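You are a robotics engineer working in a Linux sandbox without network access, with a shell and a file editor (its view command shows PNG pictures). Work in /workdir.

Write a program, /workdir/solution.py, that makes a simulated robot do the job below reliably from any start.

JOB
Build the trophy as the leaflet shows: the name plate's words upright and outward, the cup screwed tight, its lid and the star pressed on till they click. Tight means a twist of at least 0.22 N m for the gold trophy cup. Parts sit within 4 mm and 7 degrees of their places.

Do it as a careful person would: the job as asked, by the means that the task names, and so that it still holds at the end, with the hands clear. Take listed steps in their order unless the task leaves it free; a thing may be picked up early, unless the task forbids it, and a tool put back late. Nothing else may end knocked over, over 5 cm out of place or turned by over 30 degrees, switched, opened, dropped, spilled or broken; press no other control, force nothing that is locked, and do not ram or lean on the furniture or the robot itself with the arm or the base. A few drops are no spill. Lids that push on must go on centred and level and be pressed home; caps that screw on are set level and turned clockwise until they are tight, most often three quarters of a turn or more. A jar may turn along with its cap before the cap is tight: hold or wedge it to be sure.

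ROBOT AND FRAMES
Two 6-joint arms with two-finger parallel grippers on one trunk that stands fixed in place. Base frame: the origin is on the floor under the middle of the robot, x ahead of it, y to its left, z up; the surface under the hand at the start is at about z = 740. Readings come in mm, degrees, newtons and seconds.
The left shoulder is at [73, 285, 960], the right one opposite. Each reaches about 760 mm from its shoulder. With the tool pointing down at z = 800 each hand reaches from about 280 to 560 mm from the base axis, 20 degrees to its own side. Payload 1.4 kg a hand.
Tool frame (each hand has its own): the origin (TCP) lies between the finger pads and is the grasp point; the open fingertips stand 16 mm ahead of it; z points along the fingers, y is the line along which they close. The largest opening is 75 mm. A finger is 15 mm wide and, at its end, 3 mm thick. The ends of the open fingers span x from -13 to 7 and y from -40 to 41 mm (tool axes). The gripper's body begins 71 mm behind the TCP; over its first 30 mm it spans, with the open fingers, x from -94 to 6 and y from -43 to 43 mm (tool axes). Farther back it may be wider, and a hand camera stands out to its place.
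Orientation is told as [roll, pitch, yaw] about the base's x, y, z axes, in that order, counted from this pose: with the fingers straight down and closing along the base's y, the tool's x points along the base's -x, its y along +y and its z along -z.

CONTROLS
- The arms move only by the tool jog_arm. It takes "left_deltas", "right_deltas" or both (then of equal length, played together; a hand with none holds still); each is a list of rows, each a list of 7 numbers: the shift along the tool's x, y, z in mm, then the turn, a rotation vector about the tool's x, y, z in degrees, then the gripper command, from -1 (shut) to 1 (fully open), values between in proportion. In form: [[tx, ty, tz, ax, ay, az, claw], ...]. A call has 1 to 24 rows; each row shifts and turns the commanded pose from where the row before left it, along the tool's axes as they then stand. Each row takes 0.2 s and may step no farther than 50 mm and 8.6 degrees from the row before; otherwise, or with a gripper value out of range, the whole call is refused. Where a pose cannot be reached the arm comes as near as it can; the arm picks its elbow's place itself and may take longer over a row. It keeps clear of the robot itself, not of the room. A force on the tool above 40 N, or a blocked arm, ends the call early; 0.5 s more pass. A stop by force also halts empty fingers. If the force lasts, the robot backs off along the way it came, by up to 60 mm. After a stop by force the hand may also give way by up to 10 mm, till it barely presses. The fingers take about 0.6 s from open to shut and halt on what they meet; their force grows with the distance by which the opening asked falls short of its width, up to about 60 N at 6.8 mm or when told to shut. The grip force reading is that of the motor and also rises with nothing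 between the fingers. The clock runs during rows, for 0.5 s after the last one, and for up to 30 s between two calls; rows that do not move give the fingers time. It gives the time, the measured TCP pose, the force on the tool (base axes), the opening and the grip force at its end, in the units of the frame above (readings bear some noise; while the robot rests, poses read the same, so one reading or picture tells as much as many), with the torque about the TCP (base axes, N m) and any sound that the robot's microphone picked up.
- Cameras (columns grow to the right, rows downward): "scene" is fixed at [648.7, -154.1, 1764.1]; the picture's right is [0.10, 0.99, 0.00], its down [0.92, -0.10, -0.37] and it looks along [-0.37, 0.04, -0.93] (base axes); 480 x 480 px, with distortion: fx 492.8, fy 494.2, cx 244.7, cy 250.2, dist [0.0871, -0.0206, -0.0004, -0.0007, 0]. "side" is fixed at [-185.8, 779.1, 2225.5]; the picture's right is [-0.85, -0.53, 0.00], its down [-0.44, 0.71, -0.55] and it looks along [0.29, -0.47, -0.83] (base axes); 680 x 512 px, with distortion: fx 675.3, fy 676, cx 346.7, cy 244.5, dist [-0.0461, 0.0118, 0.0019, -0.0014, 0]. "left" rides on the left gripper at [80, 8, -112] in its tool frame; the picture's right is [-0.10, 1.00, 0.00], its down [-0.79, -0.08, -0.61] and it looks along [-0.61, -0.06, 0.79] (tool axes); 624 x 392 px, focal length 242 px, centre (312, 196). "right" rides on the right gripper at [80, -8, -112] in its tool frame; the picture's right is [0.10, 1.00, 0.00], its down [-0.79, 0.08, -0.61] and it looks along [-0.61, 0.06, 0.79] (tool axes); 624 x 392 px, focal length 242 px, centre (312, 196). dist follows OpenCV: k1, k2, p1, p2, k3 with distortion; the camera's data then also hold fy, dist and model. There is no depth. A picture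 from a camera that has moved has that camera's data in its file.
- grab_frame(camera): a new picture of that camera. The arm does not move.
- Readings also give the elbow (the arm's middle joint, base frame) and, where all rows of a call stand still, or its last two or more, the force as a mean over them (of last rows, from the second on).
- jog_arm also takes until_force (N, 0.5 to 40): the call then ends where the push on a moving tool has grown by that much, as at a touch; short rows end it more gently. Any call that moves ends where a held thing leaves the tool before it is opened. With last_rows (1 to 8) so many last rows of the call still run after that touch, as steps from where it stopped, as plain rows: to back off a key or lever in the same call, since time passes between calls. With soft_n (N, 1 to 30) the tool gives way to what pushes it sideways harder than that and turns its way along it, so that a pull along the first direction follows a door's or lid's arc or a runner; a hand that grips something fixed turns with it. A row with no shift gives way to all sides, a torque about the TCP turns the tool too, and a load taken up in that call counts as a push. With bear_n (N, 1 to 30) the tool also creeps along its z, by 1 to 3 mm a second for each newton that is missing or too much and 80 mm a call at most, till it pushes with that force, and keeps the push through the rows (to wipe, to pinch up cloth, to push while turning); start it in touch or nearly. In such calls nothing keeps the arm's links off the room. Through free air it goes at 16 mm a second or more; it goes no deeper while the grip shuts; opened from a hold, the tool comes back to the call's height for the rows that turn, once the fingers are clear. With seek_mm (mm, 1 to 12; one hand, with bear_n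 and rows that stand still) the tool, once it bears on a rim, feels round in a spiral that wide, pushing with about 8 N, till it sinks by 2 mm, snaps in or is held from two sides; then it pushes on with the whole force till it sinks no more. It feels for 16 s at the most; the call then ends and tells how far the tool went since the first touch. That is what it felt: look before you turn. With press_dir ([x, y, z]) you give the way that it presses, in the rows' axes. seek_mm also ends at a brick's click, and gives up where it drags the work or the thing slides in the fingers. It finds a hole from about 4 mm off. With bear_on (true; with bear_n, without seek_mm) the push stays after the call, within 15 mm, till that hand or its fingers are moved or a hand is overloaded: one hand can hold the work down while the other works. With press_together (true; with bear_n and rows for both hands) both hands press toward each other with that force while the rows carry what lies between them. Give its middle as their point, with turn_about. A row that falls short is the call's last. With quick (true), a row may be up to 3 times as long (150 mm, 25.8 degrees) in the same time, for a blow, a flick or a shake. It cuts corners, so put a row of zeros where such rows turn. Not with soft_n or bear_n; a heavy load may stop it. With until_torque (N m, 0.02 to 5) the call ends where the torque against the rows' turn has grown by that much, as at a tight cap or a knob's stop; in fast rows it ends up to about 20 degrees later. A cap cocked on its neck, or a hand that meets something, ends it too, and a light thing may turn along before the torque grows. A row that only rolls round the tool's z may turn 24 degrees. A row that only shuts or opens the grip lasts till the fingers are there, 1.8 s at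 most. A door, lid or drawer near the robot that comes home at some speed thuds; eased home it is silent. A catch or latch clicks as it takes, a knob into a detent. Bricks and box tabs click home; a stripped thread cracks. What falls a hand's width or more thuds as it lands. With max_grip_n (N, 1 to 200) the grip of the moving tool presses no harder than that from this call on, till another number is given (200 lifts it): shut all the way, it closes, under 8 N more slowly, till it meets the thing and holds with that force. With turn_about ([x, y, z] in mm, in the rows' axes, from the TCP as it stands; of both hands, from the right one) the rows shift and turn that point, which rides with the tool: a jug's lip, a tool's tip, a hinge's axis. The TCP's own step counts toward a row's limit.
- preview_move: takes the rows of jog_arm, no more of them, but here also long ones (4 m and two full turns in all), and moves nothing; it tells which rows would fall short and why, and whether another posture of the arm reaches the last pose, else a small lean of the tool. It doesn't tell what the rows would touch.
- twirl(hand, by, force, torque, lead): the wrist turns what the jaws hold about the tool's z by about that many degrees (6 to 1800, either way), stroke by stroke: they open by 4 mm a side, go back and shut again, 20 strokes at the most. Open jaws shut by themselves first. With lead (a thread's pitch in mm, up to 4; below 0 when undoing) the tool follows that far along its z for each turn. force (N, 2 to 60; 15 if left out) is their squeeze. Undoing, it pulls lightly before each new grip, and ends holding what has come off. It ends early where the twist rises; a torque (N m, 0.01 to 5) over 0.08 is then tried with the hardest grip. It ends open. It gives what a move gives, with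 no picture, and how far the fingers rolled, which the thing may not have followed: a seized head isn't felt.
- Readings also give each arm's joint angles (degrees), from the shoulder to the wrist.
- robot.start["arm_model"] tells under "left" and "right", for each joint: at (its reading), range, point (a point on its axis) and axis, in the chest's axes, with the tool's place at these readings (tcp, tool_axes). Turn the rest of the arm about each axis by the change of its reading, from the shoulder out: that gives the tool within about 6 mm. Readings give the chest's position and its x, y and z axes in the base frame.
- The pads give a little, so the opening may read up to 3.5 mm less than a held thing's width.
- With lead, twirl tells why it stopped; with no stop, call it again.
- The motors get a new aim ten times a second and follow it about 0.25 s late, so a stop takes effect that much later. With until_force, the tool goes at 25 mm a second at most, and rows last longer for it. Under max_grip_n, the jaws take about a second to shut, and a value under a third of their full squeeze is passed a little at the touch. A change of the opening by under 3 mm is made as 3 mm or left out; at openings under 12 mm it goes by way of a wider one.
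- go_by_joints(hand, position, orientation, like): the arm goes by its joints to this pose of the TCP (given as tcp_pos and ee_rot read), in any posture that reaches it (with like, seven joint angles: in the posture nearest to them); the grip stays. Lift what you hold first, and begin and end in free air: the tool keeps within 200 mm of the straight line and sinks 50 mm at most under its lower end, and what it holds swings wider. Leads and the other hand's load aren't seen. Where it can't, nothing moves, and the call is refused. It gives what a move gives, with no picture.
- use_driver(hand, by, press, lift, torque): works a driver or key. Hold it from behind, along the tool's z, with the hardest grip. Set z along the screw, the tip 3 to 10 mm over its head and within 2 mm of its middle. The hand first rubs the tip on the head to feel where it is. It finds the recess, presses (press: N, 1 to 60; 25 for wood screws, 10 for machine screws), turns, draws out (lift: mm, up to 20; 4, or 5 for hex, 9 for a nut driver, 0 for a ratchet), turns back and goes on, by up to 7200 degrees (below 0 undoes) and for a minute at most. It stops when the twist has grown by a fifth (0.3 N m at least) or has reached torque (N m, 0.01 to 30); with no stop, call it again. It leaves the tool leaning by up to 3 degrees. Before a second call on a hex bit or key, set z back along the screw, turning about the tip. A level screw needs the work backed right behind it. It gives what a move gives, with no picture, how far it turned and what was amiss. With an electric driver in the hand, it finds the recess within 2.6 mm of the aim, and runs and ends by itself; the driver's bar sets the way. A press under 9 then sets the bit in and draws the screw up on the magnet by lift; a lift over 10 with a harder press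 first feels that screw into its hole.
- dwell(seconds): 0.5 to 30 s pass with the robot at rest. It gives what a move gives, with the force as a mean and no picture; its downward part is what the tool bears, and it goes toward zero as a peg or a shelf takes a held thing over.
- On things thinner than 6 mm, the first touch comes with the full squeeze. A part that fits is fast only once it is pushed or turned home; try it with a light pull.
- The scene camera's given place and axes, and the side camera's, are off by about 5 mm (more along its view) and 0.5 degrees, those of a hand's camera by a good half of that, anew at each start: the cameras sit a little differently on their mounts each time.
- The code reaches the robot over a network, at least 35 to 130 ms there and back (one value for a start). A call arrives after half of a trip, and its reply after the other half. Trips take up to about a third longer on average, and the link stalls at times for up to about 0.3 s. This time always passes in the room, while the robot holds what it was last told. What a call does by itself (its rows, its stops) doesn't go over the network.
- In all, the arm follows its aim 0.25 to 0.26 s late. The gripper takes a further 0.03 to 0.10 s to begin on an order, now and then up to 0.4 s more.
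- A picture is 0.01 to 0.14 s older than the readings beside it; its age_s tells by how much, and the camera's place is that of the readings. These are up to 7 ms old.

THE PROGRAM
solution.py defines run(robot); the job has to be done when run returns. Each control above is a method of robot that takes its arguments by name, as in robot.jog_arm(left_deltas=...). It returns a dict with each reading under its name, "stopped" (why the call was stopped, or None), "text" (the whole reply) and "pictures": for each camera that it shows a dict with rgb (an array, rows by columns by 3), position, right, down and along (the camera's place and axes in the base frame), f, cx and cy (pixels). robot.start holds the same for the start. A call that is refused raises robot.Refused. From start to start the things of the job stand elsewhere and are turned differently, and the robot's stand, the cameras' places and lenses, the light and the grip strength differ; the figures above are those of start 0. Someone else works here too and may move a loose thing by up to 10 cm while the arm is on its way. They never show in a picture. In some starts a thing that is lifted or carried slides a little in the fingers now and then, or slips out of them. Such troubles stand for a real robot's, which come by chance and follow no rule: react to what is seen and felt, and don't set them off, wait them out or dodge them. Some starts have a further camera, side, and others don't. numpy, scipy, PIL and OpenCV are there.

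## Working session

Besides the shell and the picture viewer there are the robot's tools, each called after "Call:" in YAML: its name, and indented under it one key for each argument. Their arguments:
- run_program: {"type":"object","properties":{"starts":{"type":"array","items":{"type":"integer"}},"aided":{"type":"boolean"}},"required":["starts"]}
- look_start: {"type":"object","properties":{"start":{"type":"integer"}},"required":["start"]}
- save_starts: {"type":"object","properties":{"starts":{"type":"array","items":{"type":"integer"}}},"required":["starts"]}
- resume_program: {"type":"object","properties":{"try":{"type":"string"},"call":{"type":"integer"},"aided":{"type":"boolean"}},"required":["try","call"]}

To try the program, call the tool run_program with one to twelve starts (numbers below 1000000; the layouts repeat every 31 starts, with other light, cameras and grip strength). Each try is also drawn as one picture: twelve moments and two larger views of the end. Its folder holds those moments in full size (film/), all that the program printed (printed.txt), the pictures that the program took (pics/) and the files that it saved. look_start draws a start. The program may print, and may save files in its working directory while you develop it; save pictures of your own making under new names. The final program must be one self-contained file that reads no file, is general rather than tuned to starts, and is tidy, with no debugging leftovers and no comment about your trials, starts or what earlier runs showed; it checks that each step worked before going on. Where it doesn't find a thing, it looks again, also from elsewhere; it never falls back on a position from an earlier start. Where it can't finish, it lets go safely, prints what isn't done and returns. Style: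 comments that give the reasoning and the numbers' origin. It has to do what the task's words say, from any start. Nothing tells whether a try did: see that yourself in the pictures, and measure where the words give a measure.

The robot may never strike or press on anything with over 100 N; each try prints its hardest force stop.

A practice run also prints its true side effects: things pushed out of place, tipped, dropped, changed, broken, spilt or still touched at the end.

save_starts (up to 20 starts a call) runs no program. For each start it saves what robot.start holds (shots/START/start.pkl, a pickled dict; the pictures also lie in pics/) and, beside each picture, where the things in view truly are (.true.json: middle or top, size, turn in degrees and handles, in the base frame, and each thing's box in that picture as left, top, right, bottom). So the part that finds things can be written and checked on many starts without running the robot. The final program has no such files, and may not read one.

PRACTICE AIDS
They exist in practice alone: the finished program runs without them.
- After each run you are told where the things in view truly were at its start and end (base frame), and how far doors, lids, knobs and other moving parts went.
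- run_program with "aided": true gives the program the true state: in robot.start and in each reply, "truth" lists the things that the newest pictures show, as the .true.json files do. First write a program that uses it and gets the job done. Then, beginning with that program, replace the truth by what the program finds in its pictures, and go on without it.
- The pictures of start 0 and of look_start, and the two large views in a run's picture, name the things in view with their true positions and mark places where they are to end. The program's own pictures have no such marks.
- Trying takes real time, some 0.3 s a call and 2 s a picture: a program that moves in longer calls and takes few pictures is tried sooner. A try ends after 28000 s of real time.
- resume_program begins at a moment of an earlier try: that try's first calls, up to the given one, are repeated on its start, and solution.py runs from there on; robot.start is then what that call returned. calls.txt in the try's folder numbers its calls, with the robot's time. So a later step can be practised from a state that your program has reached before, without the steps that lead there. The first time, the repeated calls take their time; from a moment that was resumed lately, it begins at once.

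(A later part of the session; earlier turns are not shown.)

```bash
cd /workdir && cat src/c_parts.py src/d_view.py src/e_find.py
```

```text
# ---------------------------------------------------------------------------------------------
# The kit and the gripper, as measured in close-up pictures. A part's origin is the middle of
# its underside, with z up as it stands in the finished trophy.
# ---------------------------------------------------------------------------------------------

BORE = 3.15                                     # radius of the holes that go over the 6 mm rod
ROD_TIP = 169.0                                 # above the table
THREAD = 4.5                                    # the cup's way down its thread: turns, and mm
PLATE_IN_STAND = shift(-25, 0, 4)
STAR_MIDDLE = 30.0                              # above the peg's end


def through(height):
    return [(BORE, 0), (BORE, height)]


def star_outline(tip, notch):
    return [carry(turn(Z, 36 * k), [0, notch if k % 2 else tip, 0])[:2] for k in range(10)]


MODELS = {
    'base': Model(box(GREY, (-44.7, 44.7), (-44.7, 44.7), (1.5, 30)),
                  Lathe(GREY, [(3, 30), (3, ROD_TIP)], flank=0.5),
                  box(GOLD, (-35.5, 35.5), (-50, -45), (3, 5), 0.4),
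                  box(GOLD, (-35.5, -28), (-50, -45), (5, 23), 0.4),
                  box(GOLD, (28, 35.5), (-50, -45), (5, 23), 0.4)),
    'plate': Model(box(GREY, (-31, 31), (-1, 1), (0, 38))),
    'stand': Model(box(GOLD, (-75, 75), (-20, 20), (0, 14)), box(GREY, (49, 55), (-3, 3), (14, 14.2))),
    'drum': Model(Lathe(GREY, [(27.85, 0), (27.85, 18)], through(18), [(27.85, 18), (BORE, 18)])),
    'dish': Model(Lathe(GOLD, [(26, 0), (26.8, 2), (26.8, 6), (24.6, 12)], through(2.3) + [(21.8, 2.31), (21.8, 12)],
                        [(24.6, 12), (21.8, 12), (21.8, 2.31), (BORE, 2.3)], 0.3)),
    'column': Model(Lathe(BLUE, [(19.55, 0), (19.55, 70)], [(16.8, 0), (16.8, 70)], [(19.55, 70), (16.8, 70)])),
    'top': Model(Lathe(GREY, [(16.5, 0), (16.5, 6), (23.85, 6.01), (23.85, 13.5), (18, 16)], through(16),
                       [(23.85, 13.5), (BORE, 16)], 0.5)),
    'stem': Model(Lathe(GOLD, [(16, 0), (16, 3.7), (9, 9), (9, 24), (12, 28)], through(28),
                        [(16, 3.7), (12, 28), (BORE, 28)], 0.5)),
    'cup': Model(Lathe(GOLD, [(14.2, 0), (14.2, 2.5), (7, 8), (7, 14), (19.7, 22), (24, 30), (26.5, 42), (27.6, 58)],
                       [(19.5, 32.5), (24.1, 58)], [(14.2, 2.5), (27.6, 58), (24.1, 58), (19.5, 32.5)], 0.3)),
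    'lid': Model(Lathe(GOLD, [(23, 0), (23, 6), (28, 6.01), (28, 8.8), (7.9, 18.5), (7.9, 30)], [(3.2, 20), (3.2, 30)],
                       [(28, 8.8), (7.9, 18.5), (7.9, 30), (3.2, 30)], 0.5)),
    'star': Model((Prism(RED, star_outline(19, 9.3), -3, 3), shift(0, 0, STAR_MIDDLE) @ turn(X, 90)),
                  Lathe(GOLD, [(2.5, 0), (2.5, 8), (7, 8.01), (7, 11), (3.4, 11.01), (3.4, 21)], (),
                        [(7, 8.01), (7, 11)], 0.7)),
}
MODELS['rack'] = MODELS['stand'] + MODELS['plate'].moved(PLATE_IN_STAND)
# Lying down, the star rests on its collar and its top point, which tips it by 5.5 degrees.
STAR_LYING = shift(0, STAR_MIDDLE, 7.9) @ turn(X, 95.5)


def resting(name):
    """A part's pose as it is laid out on the table."""
    return STAR_LYING if name == 'star' else np.eye(4)


FINGER = [(-55.7, -51.9, 10.6, 21.4), (-13.6, -25.9, 8.4, 6.5), (3.9, -14.5, 7.8, 3.9), (15.6, -3.4, 7.7, 1.6)]
PALM = Model(box(GREY, (-94, 13), (-62, 62), (-100, -55), 0))
MOUNTS = {1: shift(80, 7.85, -111.1) @ twist([-28.43, -31.37, 91.75]),      # hand cameras in the tool frame
          -1: shift(80, -7.85, -112.2) @ twist([-30.56, -27.71, 81.08])}


def fingers(opening, grown=0.0):
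    finger, pad = Finger(FINGER, grown), shift(0, opening / 2 - grown / 2, 0)
    return Model((finger, pad), (finger, np.diag([1.0, -1, 1, 1]) @ pad))


# ---------------------------------------------------------------------------------------------
# Pictures: colour classes, and the fit of a model's edges.
# ---------------------------------------------------------------------------------------------

UNSEEN = 5                                      # class of the pixels that the hand itself covers


def camera_pose(picture):
    axes = np.c_[picture['right'], picture['down'], picture['along']]
    return shift(picture['position']) @ twist(Rotation.from_matrix(axes).as_rotvec(degrees=True))


class View:
    """A picture without distortion, and the pose that its camera is taken to have."""

    def __init__(self, picture, table_hue=None):
        self.f, self.centre = picture['f'], np.array([picture['cx'], picture['cy']]) - 0.5
        self.pose, self.cover, self.reading = camera_pose(picture), Model(), None
        rgb = picture['rgb']
        if 'dist' in picture:
            ideal = np.array([[self.f, 0, self.centre[0]], [0, self.f, self.centre[1]], [0, 0, 1]])
            lens = ideal.copy()
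            lens[1, 1] = picture['fy']
            rgb = cv2.undistort(rgb, lens, np.array(picture['dist']), None, ideal)
        self.rgb, self.size = rgb.astype(np.float32), np.array(rgb.shape[1::-1])
        # Log ratios of the channels are the same in light and shade. Counted from the table's own
        # ratios, they don't depend on a camera's colour cast either.
        log = np.log(cv2.GaussianBlur(self.rgb, (0, 0), 0.7) + 8)
        hue = log[..., 1:2] - log[..., ::2]
        if table_hue is None:
            table_hue = np.median(hue[(hue[..., 0] > 0) & (hue.sum(2) > 0.27) & (log.mean(2) > 4)], axis=0)
        self.table_hue = table_hue
        over_red, over_blue = np.moveaxis(hue - table_hue, 2, 0)
        self.labels = np.select(
            [(abs(over_red) < 0.075) & (abs(over_blue) < 0.13) & (log.mean(2) > 3.6),
             (over_red < -0.65) & (over_blue < -0.5 * over_red - 0.3),
             (over_blue < -0.5) & (over_red > 0.1),
             over_blue - 0.7 * over_red > 0.26],
            [GREEN, RED, BLUE, GOLD], GREY).astype(np.uint8)
        # Edges are looked for in brightness and, with more weight, in hue: shadows have none.
        log = np.log(self.rgb + 20)
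        self.tones = np.dstack([log.mean(2), 2 * (log[..., 1] - log[..., 0]), 1.2 * (log[..., 1] - log[..., 2])])

    def posed(self, pose):
        """The same picture, in a frame in which its camera has that pose."""
        view = copy.copy(self)
        view.pose, view.cover = pose, self.cover.moved(pose @ inverse(self.pose))
        return view

    def pixels(self, points):
        P = carry(inverse(self.pose), points)
        return P[..., :2] / np.maximum(P[..., 2:], 1e-3) * self.f + self.centre

    def shows(self, pixels, border=3):
        return ((pixels > border) & (pixels < self.size - 1 - border)).all(-1)

    def rays(self, pixels):
        flat = (np.asarray(pixels) - self.centre) / self.f
        ways = np.concatenate([flat, np.ones_like(flat[..., :1])], -1) @ self.pose[:3, :3].T
        return ways / norm(ways, axis=-1, keepdims=True)

    def on_level(self, pixels, z):
        ways = self.rays(pixels)
        return place(self.pose) + ways * (z - self.pose[2, 3]) / np.minimum(ways[..., 2:], -1e-3)

    def paint(self, model, canvas, corner=(0, 0), colour=None):
        """Draws the model's pieces, the farthest first, in their colour classes."""
        patches = [(piece.colour, carry(T, P)) for piece, T in model.pieces for P in piece.patches]
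        for own, P in sorted(patches, key=lambda patch: -norm(patch[1].mean(0) - place(self.pose))):
            outline = cv2.convexHull(np.clip((self.pixels(P) - corner) * 8, -3e4, 3e4).astype(np.int32))
            cv2.fillConvexPoly(canvas, outline, int(own if colour is None else colour), shift=3)
        return canvas

    def blobs(self, colours):
        """Middle (pixels), area and long axis of each patch of these colour classes."""
        mask = cv2.morphologyEx(np.isin(self.labels, colours).astype(np.uint8), cv2.MORPH_OPEN, np.ones((3, 3)))
        found = []
        for outline in cv2.findContours(mask, cv2.RETR_CCOMP, cv2.CHAIN_APPROX_NONE)[0]:
            m = cv2.moments(outline)
            if m['m00'] > 15 and cv2.contourArea(outline, oriented=True) < 0:
                slope = 0.5 * np.arctan2(2 * m['mu11'], m['mu20'] - m['mu02'])
                found.append((np.array([m['m10'], m['m01']]) / m['m00'], m['m00'] + len(outline) / 2,
                              np.array([np.cos(slope), np.sin(slope)])))
        return found

    def likeness(self, model):
        """0 to 1: the overlap of the model's colours with the picture's, close around the model."""
        uv = self.pixels(model.points)
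        low, high = np.maximum(uv.min(0) - 6, 0).astype(int), np.minimum(uv.max(0) + 7, self.size).astype(int)
        if (high - low < 8).any():
            return 0.0
        seen = self.labels[low[1]:high[1], low[0]:high[0]]
        drawn = self.paint(model, np.zeros(seen.shape, np.uint8), low)
        near = (cv2.dilate(drawn, np.ones((9, 9))) > 0) & (seen != UNSEEN)
        pairs = [(drawn > 0, seen > 0)] + [(drawn == c, seen == c) for c in {p.colour for p, _ in model.pieces}]
        if (near & (drawn > 0)).sum() < 40:
            return 0.0
        return np.mean([((a & b & near).sum() + 5) / (((a | b) & near).sum() + 5) for a, b in pairs])

    def contour(self, model, T, cover):
        """The edges of the model at pose T that show in this picture, about 2.5 pixels apart."""
        eye = carry(inverse(T), place(self.pose))
        E = model.edges(eye, 2.5 * norm(eye - model.middle) / self.f)
        E = E[self.shows(self.pixels(carry(T, E[:, :3])))]
        return E[~cover.hides(carry(T, E[:, :3]), place(self.pose))]

    def normals(self, E, T):
        points = carry(T, E[:, :3])
        uv = self.pixels(points)
        along = self.pixels(points + 0.2 * E[:, 3:6] @ T[:3, :3].T) - uv
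        return points, uv, along[:, ::-1] * [-1, 1] / (norm(along, axis=1, keepdims=True) + 1e-9)

    def profiles(self, image, uv, normals, steps):
        """The image across each edge point, as a mean over three pixels along the edge."""
        grid = uv[:, None] + normals[:, None] * steps[:, None]
        along = normals[:, None, ::-1] * [-1, 1]
        return np.mean([cv2.remap(image, (grid + k * along).astype(np.float32), None, cv2.INTER_CUBIC,
                                  borderMode=cv2.BORDER_REPLICATE) for k in (-1, 0, 1)], axis=0)

    def nearest_edges(self, uv, normals, reach):
        """Offset of the likeliest edge along each normal, and its strength from 0 to 1."""
        steps = np.arange(-reach - 2, reach + 2.01, 0.5)
        slope, plain = (norm(P[:, 2:] - P[:, :-2], axis=2) for P in
                        (self.profiles(image, uv, normals, steps) for image in (self.tones, self.rgb)))
        steps, rows = steps[1:-1], np.arange(len(uv))
        peak = (slope[:, 2:-2] >= slope[:, 1:-3]) & (slope[:, 2:-2] > slope[:, 3:-1])
        merit = peak * np.minimum(slope, 0.2 + 0.2 * slope)[:, 2:-2] * np.exp(-(steps[2:-2] / reach) ** 2)
        k = merit.argmax(1) + 2
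        strength = np.clip((slope[rows, k] - 0.03) / 0.1, 0, 1) * peak[rows, k - 2]
        # The logarithm shifts an edge to its dark side, so its exact place is taken from plain values.
        k += np.argmax([plain[rows, k + d] for d in (-1, 0, 1)], axis=0) - 1
        a, b, c = (plain[rows, k + d] for d in (-1, 0, 1))
        return steps[k] + np.clip(0.25 * (a - c) / np.minimum(a - 2 * b + c, -1e-6), -0.25, 0.25), strength

    def best_shift(self, uv, normals, weights, reach):
        """The shift in whole pixels that lays the most edge points on edges of their own direction."""
        low = np.floor(uv.min(0)) - reach - 3
        size = (np.ceil(uv.max(0)) + reach + 4 - low).astype(int)
        tones = cv2.warpAffine(self.tones, np.c_[np.eye(2), -low], tuple(size), borderMode=cv2.BORDER_REPLICATE)
        gy, gx = np.gradient(cv2.GaussianBlur(tones, (0, 0), 0.8), axis=(0, 1))
        xx, xy, yy = (gx * gx).sum(2), (gx * gy).sum(2), (gy * gy).sum(2)
        shifts = np.mgrid[-reach:reach + 1, -reach:reach + 1].reshape(2, -1).T
        u, v = np.moveaxis(np.round(uv - low).astype(int) + shifts[:, None], 2, 0)
        nx, ny = normals.T
        across = np.maximum(nx * nx * xx[v, u] + 2 * nx * ny * xy[v, u] + ny * ny * yy[v, u], 0)
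        response = np.sqrt(across) - np.sqrt(np.maximum(xx[v, u] + yy[v, u] - across, 0))
        merit = np.tanh(np.maximum(response, 0) / 0.08) @ weights
        return shifts[np.argmax(merit * (1 - 0.15 * (norm(shifts, axis=1) / reach) ** 2))]

    def fit(self, model, guess, spread, reach=0, cover=None):
        """Fits the model's edges to the picture's.

        spread: how far the guess may be off, as three shifts of the model's middle and three
        turns about it. reach: pixels to search for the whole model first. Returns a Fit.
        """
        cover = self.cover if cover is None else self.cover + cover
        prior = np.diag(1 / np.square(np.asarray(spread, float)))
        pivot, T, state = carry(guess, model.middle), guess, np.zeros(6)
        for band in ([0] if reach else []) + [4, 3, 2, 2, 1.5, 1.5]:
            if band in (0, 4, 2):
                E = self.contour(model, T, cover)
                if len(E) < 12:
                    return Fit(guess, 0.0, np.zeros((6, 6)))
            points, uv, normals = self.normals(E, T)
            if band:
                offsets, strength = self.nearest_edges(uv, normals, band)
            else:
                offsets, strength = normals @ self.best_shift(uv, normals, E[:, 6], reach), 1.0
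            P = carry(inverse(self.pose), points)
            slope = np.c_[normals, -(normals * P[:, :2]).sum(1) / P[:, 2]] * self.f / P[:, 2:] @ self.pose[:3, :3].T
            J = np.c_[slope, np.radians(np.cross(points - pivot - state[:3], slope))]
            step = np.zeros(6)
            for _ in range(4):
                # Neighbouring points share their errors, so each counts as if it were off by a pixel.
                weights = E[:, 6] * strength / (1 + ((offsets - J @ step) / (band / 3 or 99)) ** 2)
                information = J.T @ (J * weights[:, None])
                step = np.linalg.solve(information + prior, J.T @ (weights * offsets) - prior @ state)
            state += step
            T = shift(state[:3]) @ about(pivot, twist(state[3:])) @ guess
        support = np.average(strength * np.exp(-((offsets - J @ step) / 0.9) ** 2), weights=E[:, 6])
        return Fit(T, support, information)


class Fit:
    """A fitted pose, the share of edges that bear it out, and the fit's information matrix."""

    def __init__(self, pose, support, information):
        self.pose, self.support, self.information = pose, support, information


# ---------------------------------------------------------------------------------------------
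# Finding things on the table, and measuring the arms' errors by them.
# ---------------------------------------------------------------------------------------------

KIT = ('base', 'rack', 'drum', 'dish', 'column', 'top', 'stem', 'cup', 'lid', 'star')
ROUND = KIT[2:-1]
STANDING = (10, 10, 10, 0.02, 0.02, 0.02)       # spreads for View.fit: a round part on the table
TURNED = (10, 10, 10, 0.02, 0.02, 10)           # the same for a thing whose heading shows
SYMMETRY = {'base': 4, 'rack': 2, 'stand': 2, 'star': 5}      # headings with nearly the same outline


def merit(view, model, fit):
    """0 to 1: how well edges and colours together bear a fit out."""
    return np.sqrt(fit.support * view.likeness(model.moved(fit.pose)))


def sightings(view, name, model):
    """Tries the thing on every patch of its colour. Returns (merit, pose) pairs."""
    rest, folds = resting(name), SYMMETRY.get(name, 0)
    # The first piece is a thing's body; a half-built trophy is best told by its blue column.
    body = Model(model.pieces[0], *(pair for pair in model.pieces[1:] if pair[0].colour == BLUE)).moved(rest)
    patch = Model(body.pieces[-1])
    found = []
    for middle, area, long_axis in view.blobs([patch.pieces[0][0].colour]):
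        spot = view.on_level(middle, TABLE + patch.middle[2]) - patch.middle * Z
        if norm(spot - place(view.pose)) > 1600:
            continue
        yaws = np.arange(0, 360 / folds, 12) if folds else [0]
        if folds == 2:
            yaws = [heading(np.subtract(*view.on_level([middle + long_axis, middle], TABLE)))]
        guesses = [shift(spot) @ turn(Z, yaw) for yaw in yaws]
        outline = cv2.convexHull(view.pixels(carry(guesses[0], patch.points)).astype(np.float32))
        if not 0.3 < area / max(cv2.contourArea(outline), 1) < 1.8:
            continue
        guess = max(guesses, key=lambda T: view.likeness(body.moved(T)))
        if view.likeness(body.moved(guess)) < 0.35:
            continue
        spread = TURNED if folds else STANDING
        fit = view.fit(body if folds else model, guess, spread, 7)
        if folds:
            poses = [fit.pose @ turn(Z, 360 * k / folds) @ rest for k in range(folds)]
            fits = [view.fit(model, T, spread) for T in poses]
            fit = max(fits, key=lambda f: merit(view, model, f))
        found.append((merit(view, model, fit), on_table(view, model, fit.pose, rest)))
    return found


def on_table(view, model, T, rest):
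    """Slides a fitted pose along the line of sight till the thing rests on the table."""
    way = carry(T, model.middle) - place(view.pose)
    return shift(way * (TABLE + rest[2, 3] - T[2, 3]) / way[2]) @ T


def identify(seen, taken=()):
    """The pose of each thing, by vote over its sightings (name: list). No two share a spot, nor one of those taken."""
    names, spots, votes = list(seen), list(taken), []
    for name in names:
        for score, T in seen[name]:
            middle = carry(T, MODELS[name].middle)[:2]
            k = next((k for k, spot in enumerate(spots) if norm(spot - middle) < 25), len(spots))
            if score > 0.5 and k >= len(taken):
                spots += [middle] * (k == len(spots))
                votes.append((name, k, score ** 4, T))
    tally = np.zeros((len(names), len(spots)))
    for name, k, weight, _ in votes:
        tally[names.index(name), k] += weight
    poses = {}
    for row, k in zip(*linear_sum_assignment(-tally)):
        own = [(weight, T) for name, spot, weight, T in votes if (name, spot) == (names[row], k)]
        if tally[row, k] > 0.4:
            poses[names[row]] = max((T for _, T in own), key=lambda T: sum(
                weight * np.exp(-norm(place(T) - place(U)) / 5 - norm(rotvec(T @ inverse(U))) / 10) for weight, U in own))
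    return poses


class Rig:
    """Where an arm's tool and camera truly are, given the joint angles that it reads.

    The errors are six joint offsets, a shift of the shoulder, a shift of the tool and a turn of
    the camera. Their spreads follow the job sheet: 2 to 6 degrees, mostly in the wrist.
    """

    SPREAD = np.r_[1.5, 1.5, 1.5, 5, 3, 3, [15] * 3, [0.5] * 3, [0.3] * 3]
    SAG = np.array([0, 0.4, 0.3, 0.9, 2.4, 0]) / 300    # degrees per mm of the hand's lever, measured

    def __init__(self, side):
        self.side, self.mount, self.errors = side, MOUNTS[side], np.zeros(len(self.SPREAD))

    def sag(self, q):
        tool, places, axes = chain(self.side, q)
        weight_at = place(tool @ shift(-44, 0, -90))
        return self.SAG * (np.cross(axes, weight_at[..., None, :] - places) @ -Z)

    def tool(self, q, errors=None):
        e = self.errors if errors is None else errors
        return shift(e[6:9]) @ chain(self.side, q + e[:6] + self.sag(q))[0] @ shift(e[9:12])

    def joints(self, T):
        e = self.errors
        q = solve_joints(self.side, shift(-e[6:9]) @ T @ shift(-e[9:12])) - e[:6]
        return q - self.sag(q - self.sag(q))

    def camera(self, q, errors=None):
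        e = self.errors if errors is None else errors
        return self.tool(q, e) @ twist(e[12:]) @ self.mount

    def measure_mount(self, views):
        """The open fingers show where the camera sits (about 3 mm and 0.3 degrees off its drawing)."""
        views = [view.posed(MOUNTS[self.side]) for view in views]
        for view in views:
            view.cover = PALM
        poses = np.array([view.fit(fingers(75), np.eye(4), [3] * 3 + [0.3] * 3, 14).pose for view in views])
        self.mount = inverse(shift(np.median(place(poses), 0)) @ twist(np.median(rotvec(poses), 0))) @ MOUNTS[self.side]


def adjust(rigs, marks, spread, pictures, tolerance):
    """One robust step of bundle adjustment on the rigs' errors and the marks' places.

    marks: (present places, expected places); spread: of the expected ones, per axis.
    pictures: (rig, joint angles, [(mark's index, its place in the camera frame, covariance)]).
    Each picture is also allowed its own 1 mm and 0.15 degrees, for sag and play in the joints.
    """
    places, expected = marks
    n = len(Rig.SPREAD)
    state = np.concatenate([rig.errors for rig in rigs] + [(places - expected).ravel()])
    H = np.diag(1 / np.concatenate([Rig.SPREAD] * len(rigs) + [spread] * len(places)) ** 2.0)
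    g = -H @ state
    for rig, q, seen in pictures:
        if not seen:
            continue
        index, points, covariances = (np.array(column) for column in zip(*seen))
        C, first = rig.camera(q), n * rigs.index(rig)
        world = carry(C, points)
        misfit = world - places[index]
        J = np.zeros((len(seen), 3, len(state)))
        for k, nudge in enumerate(np.eye(n) * 0.01):
            J[:, :, first + k] = (carry(rig.camera(q, rig.errors + nudge), points) - world) / 0.01
        play = np.vstack([np.c_[np.eye(3), np.radians(0.15) * np.cross(np.eye(3), p - place(C))] for p in world])
        S = play @ play.T
        for k, covariance in enumerate(C[:3, :3] @ covariances @ C[:3, :3].T):
            rows = slice(3 * k, 3 * k + 3)
            J[k, :, n * len(rigs) + 3 * index[k]:][:, :3] = -np.eye(3)
            distance = misfit[k] @ np.linalg.solve(covariance + tolerance ** 2 * np.eye(3), misfit[k])
            S[rows, rows] += covariance * (1 + distance) ** 2
        J = J.reshape(-1, len(state))
        weighted = np.linalg.solve(S, J).T
        H, g = H + weighted @ J, g - weighted @ misfit.ravel()
    step = np.linalg.solve(H, g)
    for k, rig in enumerate(rigs):
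        rig.errors = rig.errors + step[n * k:n * k + n]
    places += step[n * len(rigs):].reshape(-1, 3)


def small_blobs(view):
    """Middles (pixels) of the patches that have the size of a part, from the stem to the base."""
    found = []
    for middle, area, _ in view.blobs([GREY, GOLD, RED, BLUE]):
        distance = norm(view.on_level(middle, TABLE) - place(view.pose))
        if 300 < area * (distance / view.f) ** 2 < 20000 and distance < 1600:
            found.append(middle)
    return np.reshape(found, (-1, 2))


def align_roughly(rig, views, marks):
    """Brings a hand's pictures into line with the marks that the fixed camera has found."""
    pairs = [(view, small_blobs(view)) for view in views]
    pairs = [(view, view.posed(np.eye(4)).rays(blobs)) for view, blobs in pairs if len(blobs)]
    wrists = np.mgrid[-10:10.1:2, -8:8.1:2, -8:8.1:2].reshape(3, -1).T
    score = np.zeros(len(wrists))
    for view, rays in pairs:
        C = inverse(rig.camera(view.reading + np.c_[0 * wrists, wrists]))
        ways = marks @ C[:, :3, :3].transpose(0, 2, 1) + place(C)[:, None]
        cosines = (ways / norm(ways, axis=2, keepdims=True) @ rays.T).max(1)
        score += np.exp((cosines - 1) / np.radians(2.5) ** 2).sum(1)
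    rig.errors[3:6] += wrists[score.argmax()]
    places = marks.copy()
    for tolerance in (20, 20, 15, 10, 7, 5, 5):
        pictures = []
        for view, rays in pairs:
            ways = carry(inverse(rig.camera(view.reading)), places)
            nearest = (ways / norm(ways, axis=1, keepdims=True) @ rays.T).argmax(0)
            pictures.append((rig, view.reading, [(k, ray * norm(ways[k]), 16 * np.eye(3) + 1e5 * np.outer(ray, ray))
                                                 for k, ray in zip(nearest, rays)]))
        adjust([rig], (places, marks), [6, 6, 10], pictures, tolerance)


def calibrate(surveys, poses):
    """Refines the rigs and the things' poses by the edges in all pictures; surveys: {rig: views}."""
    names = list(poses)
    expected = np.array([carry(poses[name], MODELS[name].middle) for name in names])
    places = expected.copy()
    for reach in (8, 3):
        pictures, turns = [], {name: [0.0] for name in names}
        for rig, views in surveys.items():
            for view in views:
                view, seen = view.posed(rig.camera(view.reading)), []
                for k, name in enumerate(names):
                    model, R = MODELS[name], view.pose[:3, :3]
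                    others = sum((MODELS[other].moved(poses[other]) for other in names if other != name and
                                  norm(place(poses[other]) - places[k]) < 150), Model())
                    fit = view.fit(model, poses[name], TURNED if name in SYMMETRY else STANDING, reach, others)
                    if merit(view, model, fit) > 0.55:
                        point = carry(inverse(view.pose) @ fit.pose, model.middle)
                        # Blur may make a small thing look a few percent larger or smaller: nearer or farther.
                        covariance = R.T @ np.linalg.inv(fit.information[:3, :3] + 1e-4 * np.eye(3)) @ R
                        seen.append((k, point, covariance + 0.04 ** 2 * np.outer(point, point) + 0.1 * np.eye(3)))
                        turns[name].append(rotvec(fit.pose @ inverse(poses[name]))[2])
                pictures.append((rig, view.reading, seen))
        for tolerance in (6, 3, 2, 2):
            adjust(list(surveys), (places, expected), [50, 50, 0.3], pictures, tolerance)
        for k, name in enumerate(names):
            T = turn(Z, np.median(turns[name])) @ poses[name]
            poses[name] = shift((places[k] - carry(T, MODELS[name].middle)) * [1, 1, 0]) @ T
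    return pictures
```

```bash
cd /workdir && cat x7.py build.py summ.py show.sh ed.py; cat lab.py | head -80
```

```text
def experiment(b):
    done={'kit found':bool(RESUME),'base within reach':'drum' in b.built,'cup screwed tight':'cup' in b.built and b.built['cup'][2,3]<161}
    try:
        if RESUME and RECOVER: b.recover()
        for what,*step in b.steps():
            if done.get(what) or step[0] in b.built: continue
            b.attempt(*step); mark(what)
            if what=='kit found': compare(b.poses)
            if what==STOP: return
        print('ALL DONE')
    finally:
        if not STOP: b.stand_clear(); tr(b,'base','plate','cup','lid','star')
# build.py EXPERIMENT [RUN CALL] [NAME=VALUE ...] -> dev solution ; build.py final
import sys,glob,pickle,re
src=''.join(open(f).read() for f in sorted(glob.glob('/workdir/src/[a-y]_*.py')))
opts=[a for a in sys.argv if '=' in a]; argv=[a for a in sys.argv if '=' not in a]
if argv[1]=='final':
    src=''.join(l for l in (src+open('/workdir/src/z_run.py').read()).splitlines(True) if not l.rstrip().endswith('#DBG'))
else:
    st=pickle.dumps(pickle.load(open(f'/workdir/runs/{argv[2]}/log.pkl','rb'))['states'][int(argv[3])]) if len(argv)>2 else None
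    src+=open('/workdir/devhook.py').read()+f'RESUME={st!r}\nSTOP=RECOVER=None\n'+''.join(o+'\n' for o in opts)+open(argv[1]).read()
compile(src,'solution.py','exec'); open('/workdir/solution.py','w').write(src)
import sys,glob,re
for d in sorted(sum((glob.glob(f'/workdir/runs/{p}_start*') for p in sys.argv[1:]),[]),key=lambda d:(d.split('_start')[0],int(d.split('start')[1]))):
    L=open(d+'/dbg.txt').read().split('\n'); out=[]; taps=low=0
    for l in L:
        m=re.match(r'\[(\d+)\] (.*)',l)
        if not m: continue
        c,t=m.groups(); w=t.split()
        if not w: continue
        if w[0]=='tap': taps+=1
        elif w[0]=='lower' and not re.match(r'\s*lower \[-?0\. +-?0\.\]',t): low+=1
        elif w[0]=='move': out.append(f'mv-{w[1]}{w[2][0]}')
        elif w[0]=='before': taps+=1
        elif w[0]=='Mishap:': out.append(f'\n   !{c} {t[8:90]}')
        elif t.startswith('A view'): out.append('noview')
        elif w[0]=='--' and w[1] not in('over','base','hover','fetched','righted','mishap'):
            out.append(f"{w[1] if w[1]!='cup' or w[2]!='screwed' else 'screw'}@{c}"+(f'/{taps}t' if taps else '')+(f'/{low}w' if low else '')); taps=low=0
        elif 'ALL DONE' in t or 'Error' in t or 'Giving' in t: out.append(t[:150])
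    print(d.split('/')[-1],' '.join(out))
grep -v "call [0-9]* \[" /workdir/runs/$1/dbg.txt | sed 's/  */ /g; s/\[ /[/g; s/ \]/]/g' | cut -c1-170
class Ed:
    def __init__(s,f): s.f='/workdir/src/'+f if '/' not in f else f; s.s=open(s.f).read()
    def save(s): open(s.f,'w').write(s.s)
    def sub(s,a,b):
        assert s.s.count(a)==1,(a,s.s.count(a)); s.s=s.s.replace(a,b); s.save()
    def span(s,a,b,new):
        i=s.s.index(a); j=s.s.index(b,i) if b else len(s.s); s.s=s.s[:i]+new+s.s[j:]; s.save()
import pickle,sys,glob,time,os
for f in sorted(glob.glob('/workdir/src/[a-y]_*.py')): exec(compile(open(f).read(),f,'exec'))
from mont import mont,crops
from truth import truth,start
np.set_printoptions(precision=2,suppress=True,linewidth=170)
PAL=np.array([[0,90,0],[200,200,200],[255,200,0],[255,0,0],[0,0,255],[0,0,0]],np.uint8)
def tcp(r,h): return shift(r[h+'_tcp_pos'])@twist(Rotation.from_euler('xyz',r[h+'_ee_rot'],degrees=True).as_rotvec(degrees=True))@DOWN
def overlay(view,items,scale=3,crop=None,gamma=.8):
    im=cv2.resize((255*(view.rgb/255)**gamma).astype(np.uint8),None,fx=scale,fy=scale,interpolation=cv2.INTER_CUBIC)
    for model,T in items:
        E=view.contour(model,T,view.cover)
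        if not len(E): continue
        for u,w in zip((view.pixels(carry(T,E[:,:3]))+.5)*scale-.5,E[:,6]):
            x,y=int(round(u[0])),int(round(u[1])); im[max(y-(scale>3),0):y+1,max(x-(scale>3),0):x+1]=(255,0,255) if w>.6 else (0,255,255)
    if crop is not None:
        x,y,r=crop; x=np.clip(x,0,view.size[0]); y=np.clip(y,0,view.size[1]); im=np.pad(im,((r*scale,)*2,(r*scale,)*2,(0,0)))[int(y)*scale:(int(y)+2*r)*scale,int(x)*scale:(int(x)+2*r)*scale]
    return np.ascontiguousarray(im)
def load(run): return pickle.load(open(f'/workdir/runs/{run}/log.pkl','rb'))
SIDE={'left':1,'right':-1}
TN={'trophy base':'base','parts stand':'rack','white marble drum':'drum','gold column dish':'dish','blue column':'column','silver column top':'top','gold cup stem':'stem','gold trophy cup':'cup','gold cup lid':'lid','red star':'star','silver name plate':'plate'}
def logview(e,rig=None,hue=None):
    h=e['hand']; v=View(e['g']['pictures'][h],hue); v.reading=solve_joints(SIDE[h],tcp(e['r'],h)); v.opening=e['r'][h+'_opening']; v.pose=tcp(e['r'],h)@MOUNTS[SIDE[h]]
    if rig is not None:
        v.pose=rig.camera(v.reading); v.cover=(fingers(v.opening,1)+PALM).moved(v.pose@inverse(rig.mount)); v.paint(v.cover,v.labels,colour=UNSEEN)
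    return v
def compare(poses,T):
    A=[];B=[];N=[]
    for n,t in T.items():
        if TN.get(n) in poses:
            k=TN[n]; m=MODELS['stand' if k=='rack' else k].middle; A.append(carry(poses[k],m)[:2]); B.append(t['centre'][:2]); N.append((k,t))
    A=np.array(A);B=np.array(B); a,b=A-A.mean(0),B-B.mean(0); th=np.degrees(np.arctan2((a[:,0]*b[:,1]-a[:,1]*b[:,0]).sum(),(a*b).sum())); e=a@turn(Z,th)[:2,:2].T-b
    print('  frame',A.mean(0)-B.mean(0),round(th,2),'missing',set(KIT)-set(poses),' '.join(f"{k}:{norm(x):.1f}"+(f"/{wrap(heading(poses[k][:3,0])+th-t['yaw']):.0f}" if k in SYMMETRY else '') for (k,t),x in zip(N,e)))
def offline(D,pick):
    L=[e for e in D['log'] if e['hand'] in SIDE]; sv={}; sc=View(D['start']['pictures']['scene']); marks=sc.on_level(small_blobs(sc),TABLE+12)
    for h in SIDE:
        es=pick([e for e in L if e['hand']==h]); rig=Rig(SIDE[h]); vs=[logview(e) for e in es]; hue=np.median([v.table_hue for v in vs],0); rig.hue=hue
        rig.measure_mount(vs[:5]); sv[rig]=[logview(e,rig,hue) for e in es]; align_roughly(rig,sv[rig],marks); print(h,len(es),len(marks),place(rig.mount),rig.errors)
    t=time.time(); poses=identify([v.posed(rig.camera(v.reading)) for rig in sv for v in sv[rig]],KIT); print('identify',time.time()-t)
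    T={t['name']:t for t in D['start']['truth']}
    for e in D['log']: T.update({t['name']:t for t in e['g']['truth']})
    compare(poses,T); t=time.time(); pics=calibrate(sv,poses); print('calibrate',time.time()-t,sum(len(p[2]) for p in pics)); compare(poses,T)
    for rig in sv: print(rig.errors)
    return sv,poses,pics
def getcal(s):
    cal,poses=pickle.load(open(f'/workdir/tmp/cal{s}.pkl','rb')); rigs={}
    for s,e,m,hue in cal: r=Rig(s); r.errors[:len(e)]=e; r.mount,r.hue=m,hue; rigs[s]=r
    return rigs,poses
class FakeRobot:
    class Refused(Exception): pass
    def __init__(s,start): s.start=start
def fake(s):
    """Job with true poses for layout s, both arms parked, table = generous"""
    b=Job(FakeRobot(start(s))); T={TN[k]:v for k,v in truth(s).items() if k in TN}
    for k,t in T.items():
        if k=='plate': continue
        P=shift(*t['centre'][:2],TABLE)@turn(Z,t['yaw'])
        b.enter({k:P@STAR_LYING if k=='star' else P})
    for a in b.arms:
        H=facing(a.side, polar(a.side, 22*a.side, 270, 1070), 25); a.link.reply=dict(a.link.reply); b.link.reply[a.name+'_tcp_pos']=place(H); b.link.reply[a.name+'_ee_rot']=Rotation.from_matrix((H@inverse(DOWN))[:3,:3]).as_euler('xyz',degrees=True)
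    st=start(s); vs=[View(st['pictures']['scene'])]*2
    b.room.chart(vs)
    return b,T
def saved(run,call=None):
    D=load(run); st=D['states'][call] if call else D['end']; s=int(run.split('start')[1]); b=Job(FakeRobot(start(s%31)))
    b.built=st['built'] if isinstance(st['built'],dict) else {n:SEATS[n] for n in st['built']}; b.room.walls,b.room.boards,b.room.table=st['maps']
    for a,d in zip(b.arms,st['arms']):
        d=dict(d); a.rig.errors=d.pop('errors'); a.rig.mount=d.pop('mount'); a.__dict__.update(d)
        H=chain(a.side,a.command)[0]; b.link.reply=dict(b.link.reply); b.link.reply[a.name+'_tcp_pos']=place(H); b.link.reply[a.name+'_ee_rot']=Rotation.from_matrix((H@inverse(DOWN))[:3,:3]).as_euler('xyz',degrees=True)
    for n,p in st['poses'].items(): b.note(n,p)
    return b,D
def chartim(b,k=3):
    r=b.room; im=np.zeros((110,180,3),np.uint8); im[...,1]=np.clip(r.table*.5+80*(r.table>0),0,255); im[...,0]=200*(r.walls<0); im[...,2]=255*(r.boards<0)
    im=cv2.resize(im,None,fx=k,fy=k,interpolation=cv2.INTER_NEAREST)
    for n,ps in r.posts.items():
        for x,y,rad,top in ps: cv2.circle(im,(int((y+905)/10*k),int((x+5)/10*k)),int(rad/10*k),(255,255,255),1)
    for s in (1,-1): cv2.circle(im,(int((300*s+905)/10*k),6*k),30*k,(128,128,128),1)
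    return im[:90*k,10*k:170*k].copy()
def lview(b,e):
    """View of a log entry, posed by the run's final calibration"""
    arm=next(a for a in b.arms if a.name==e['cam']); v=View(e['g']['pictures'][e['cam']],arm.table_hue); v.reading=e['q']; v.pose=arm.rig.camera(e['q'])
```

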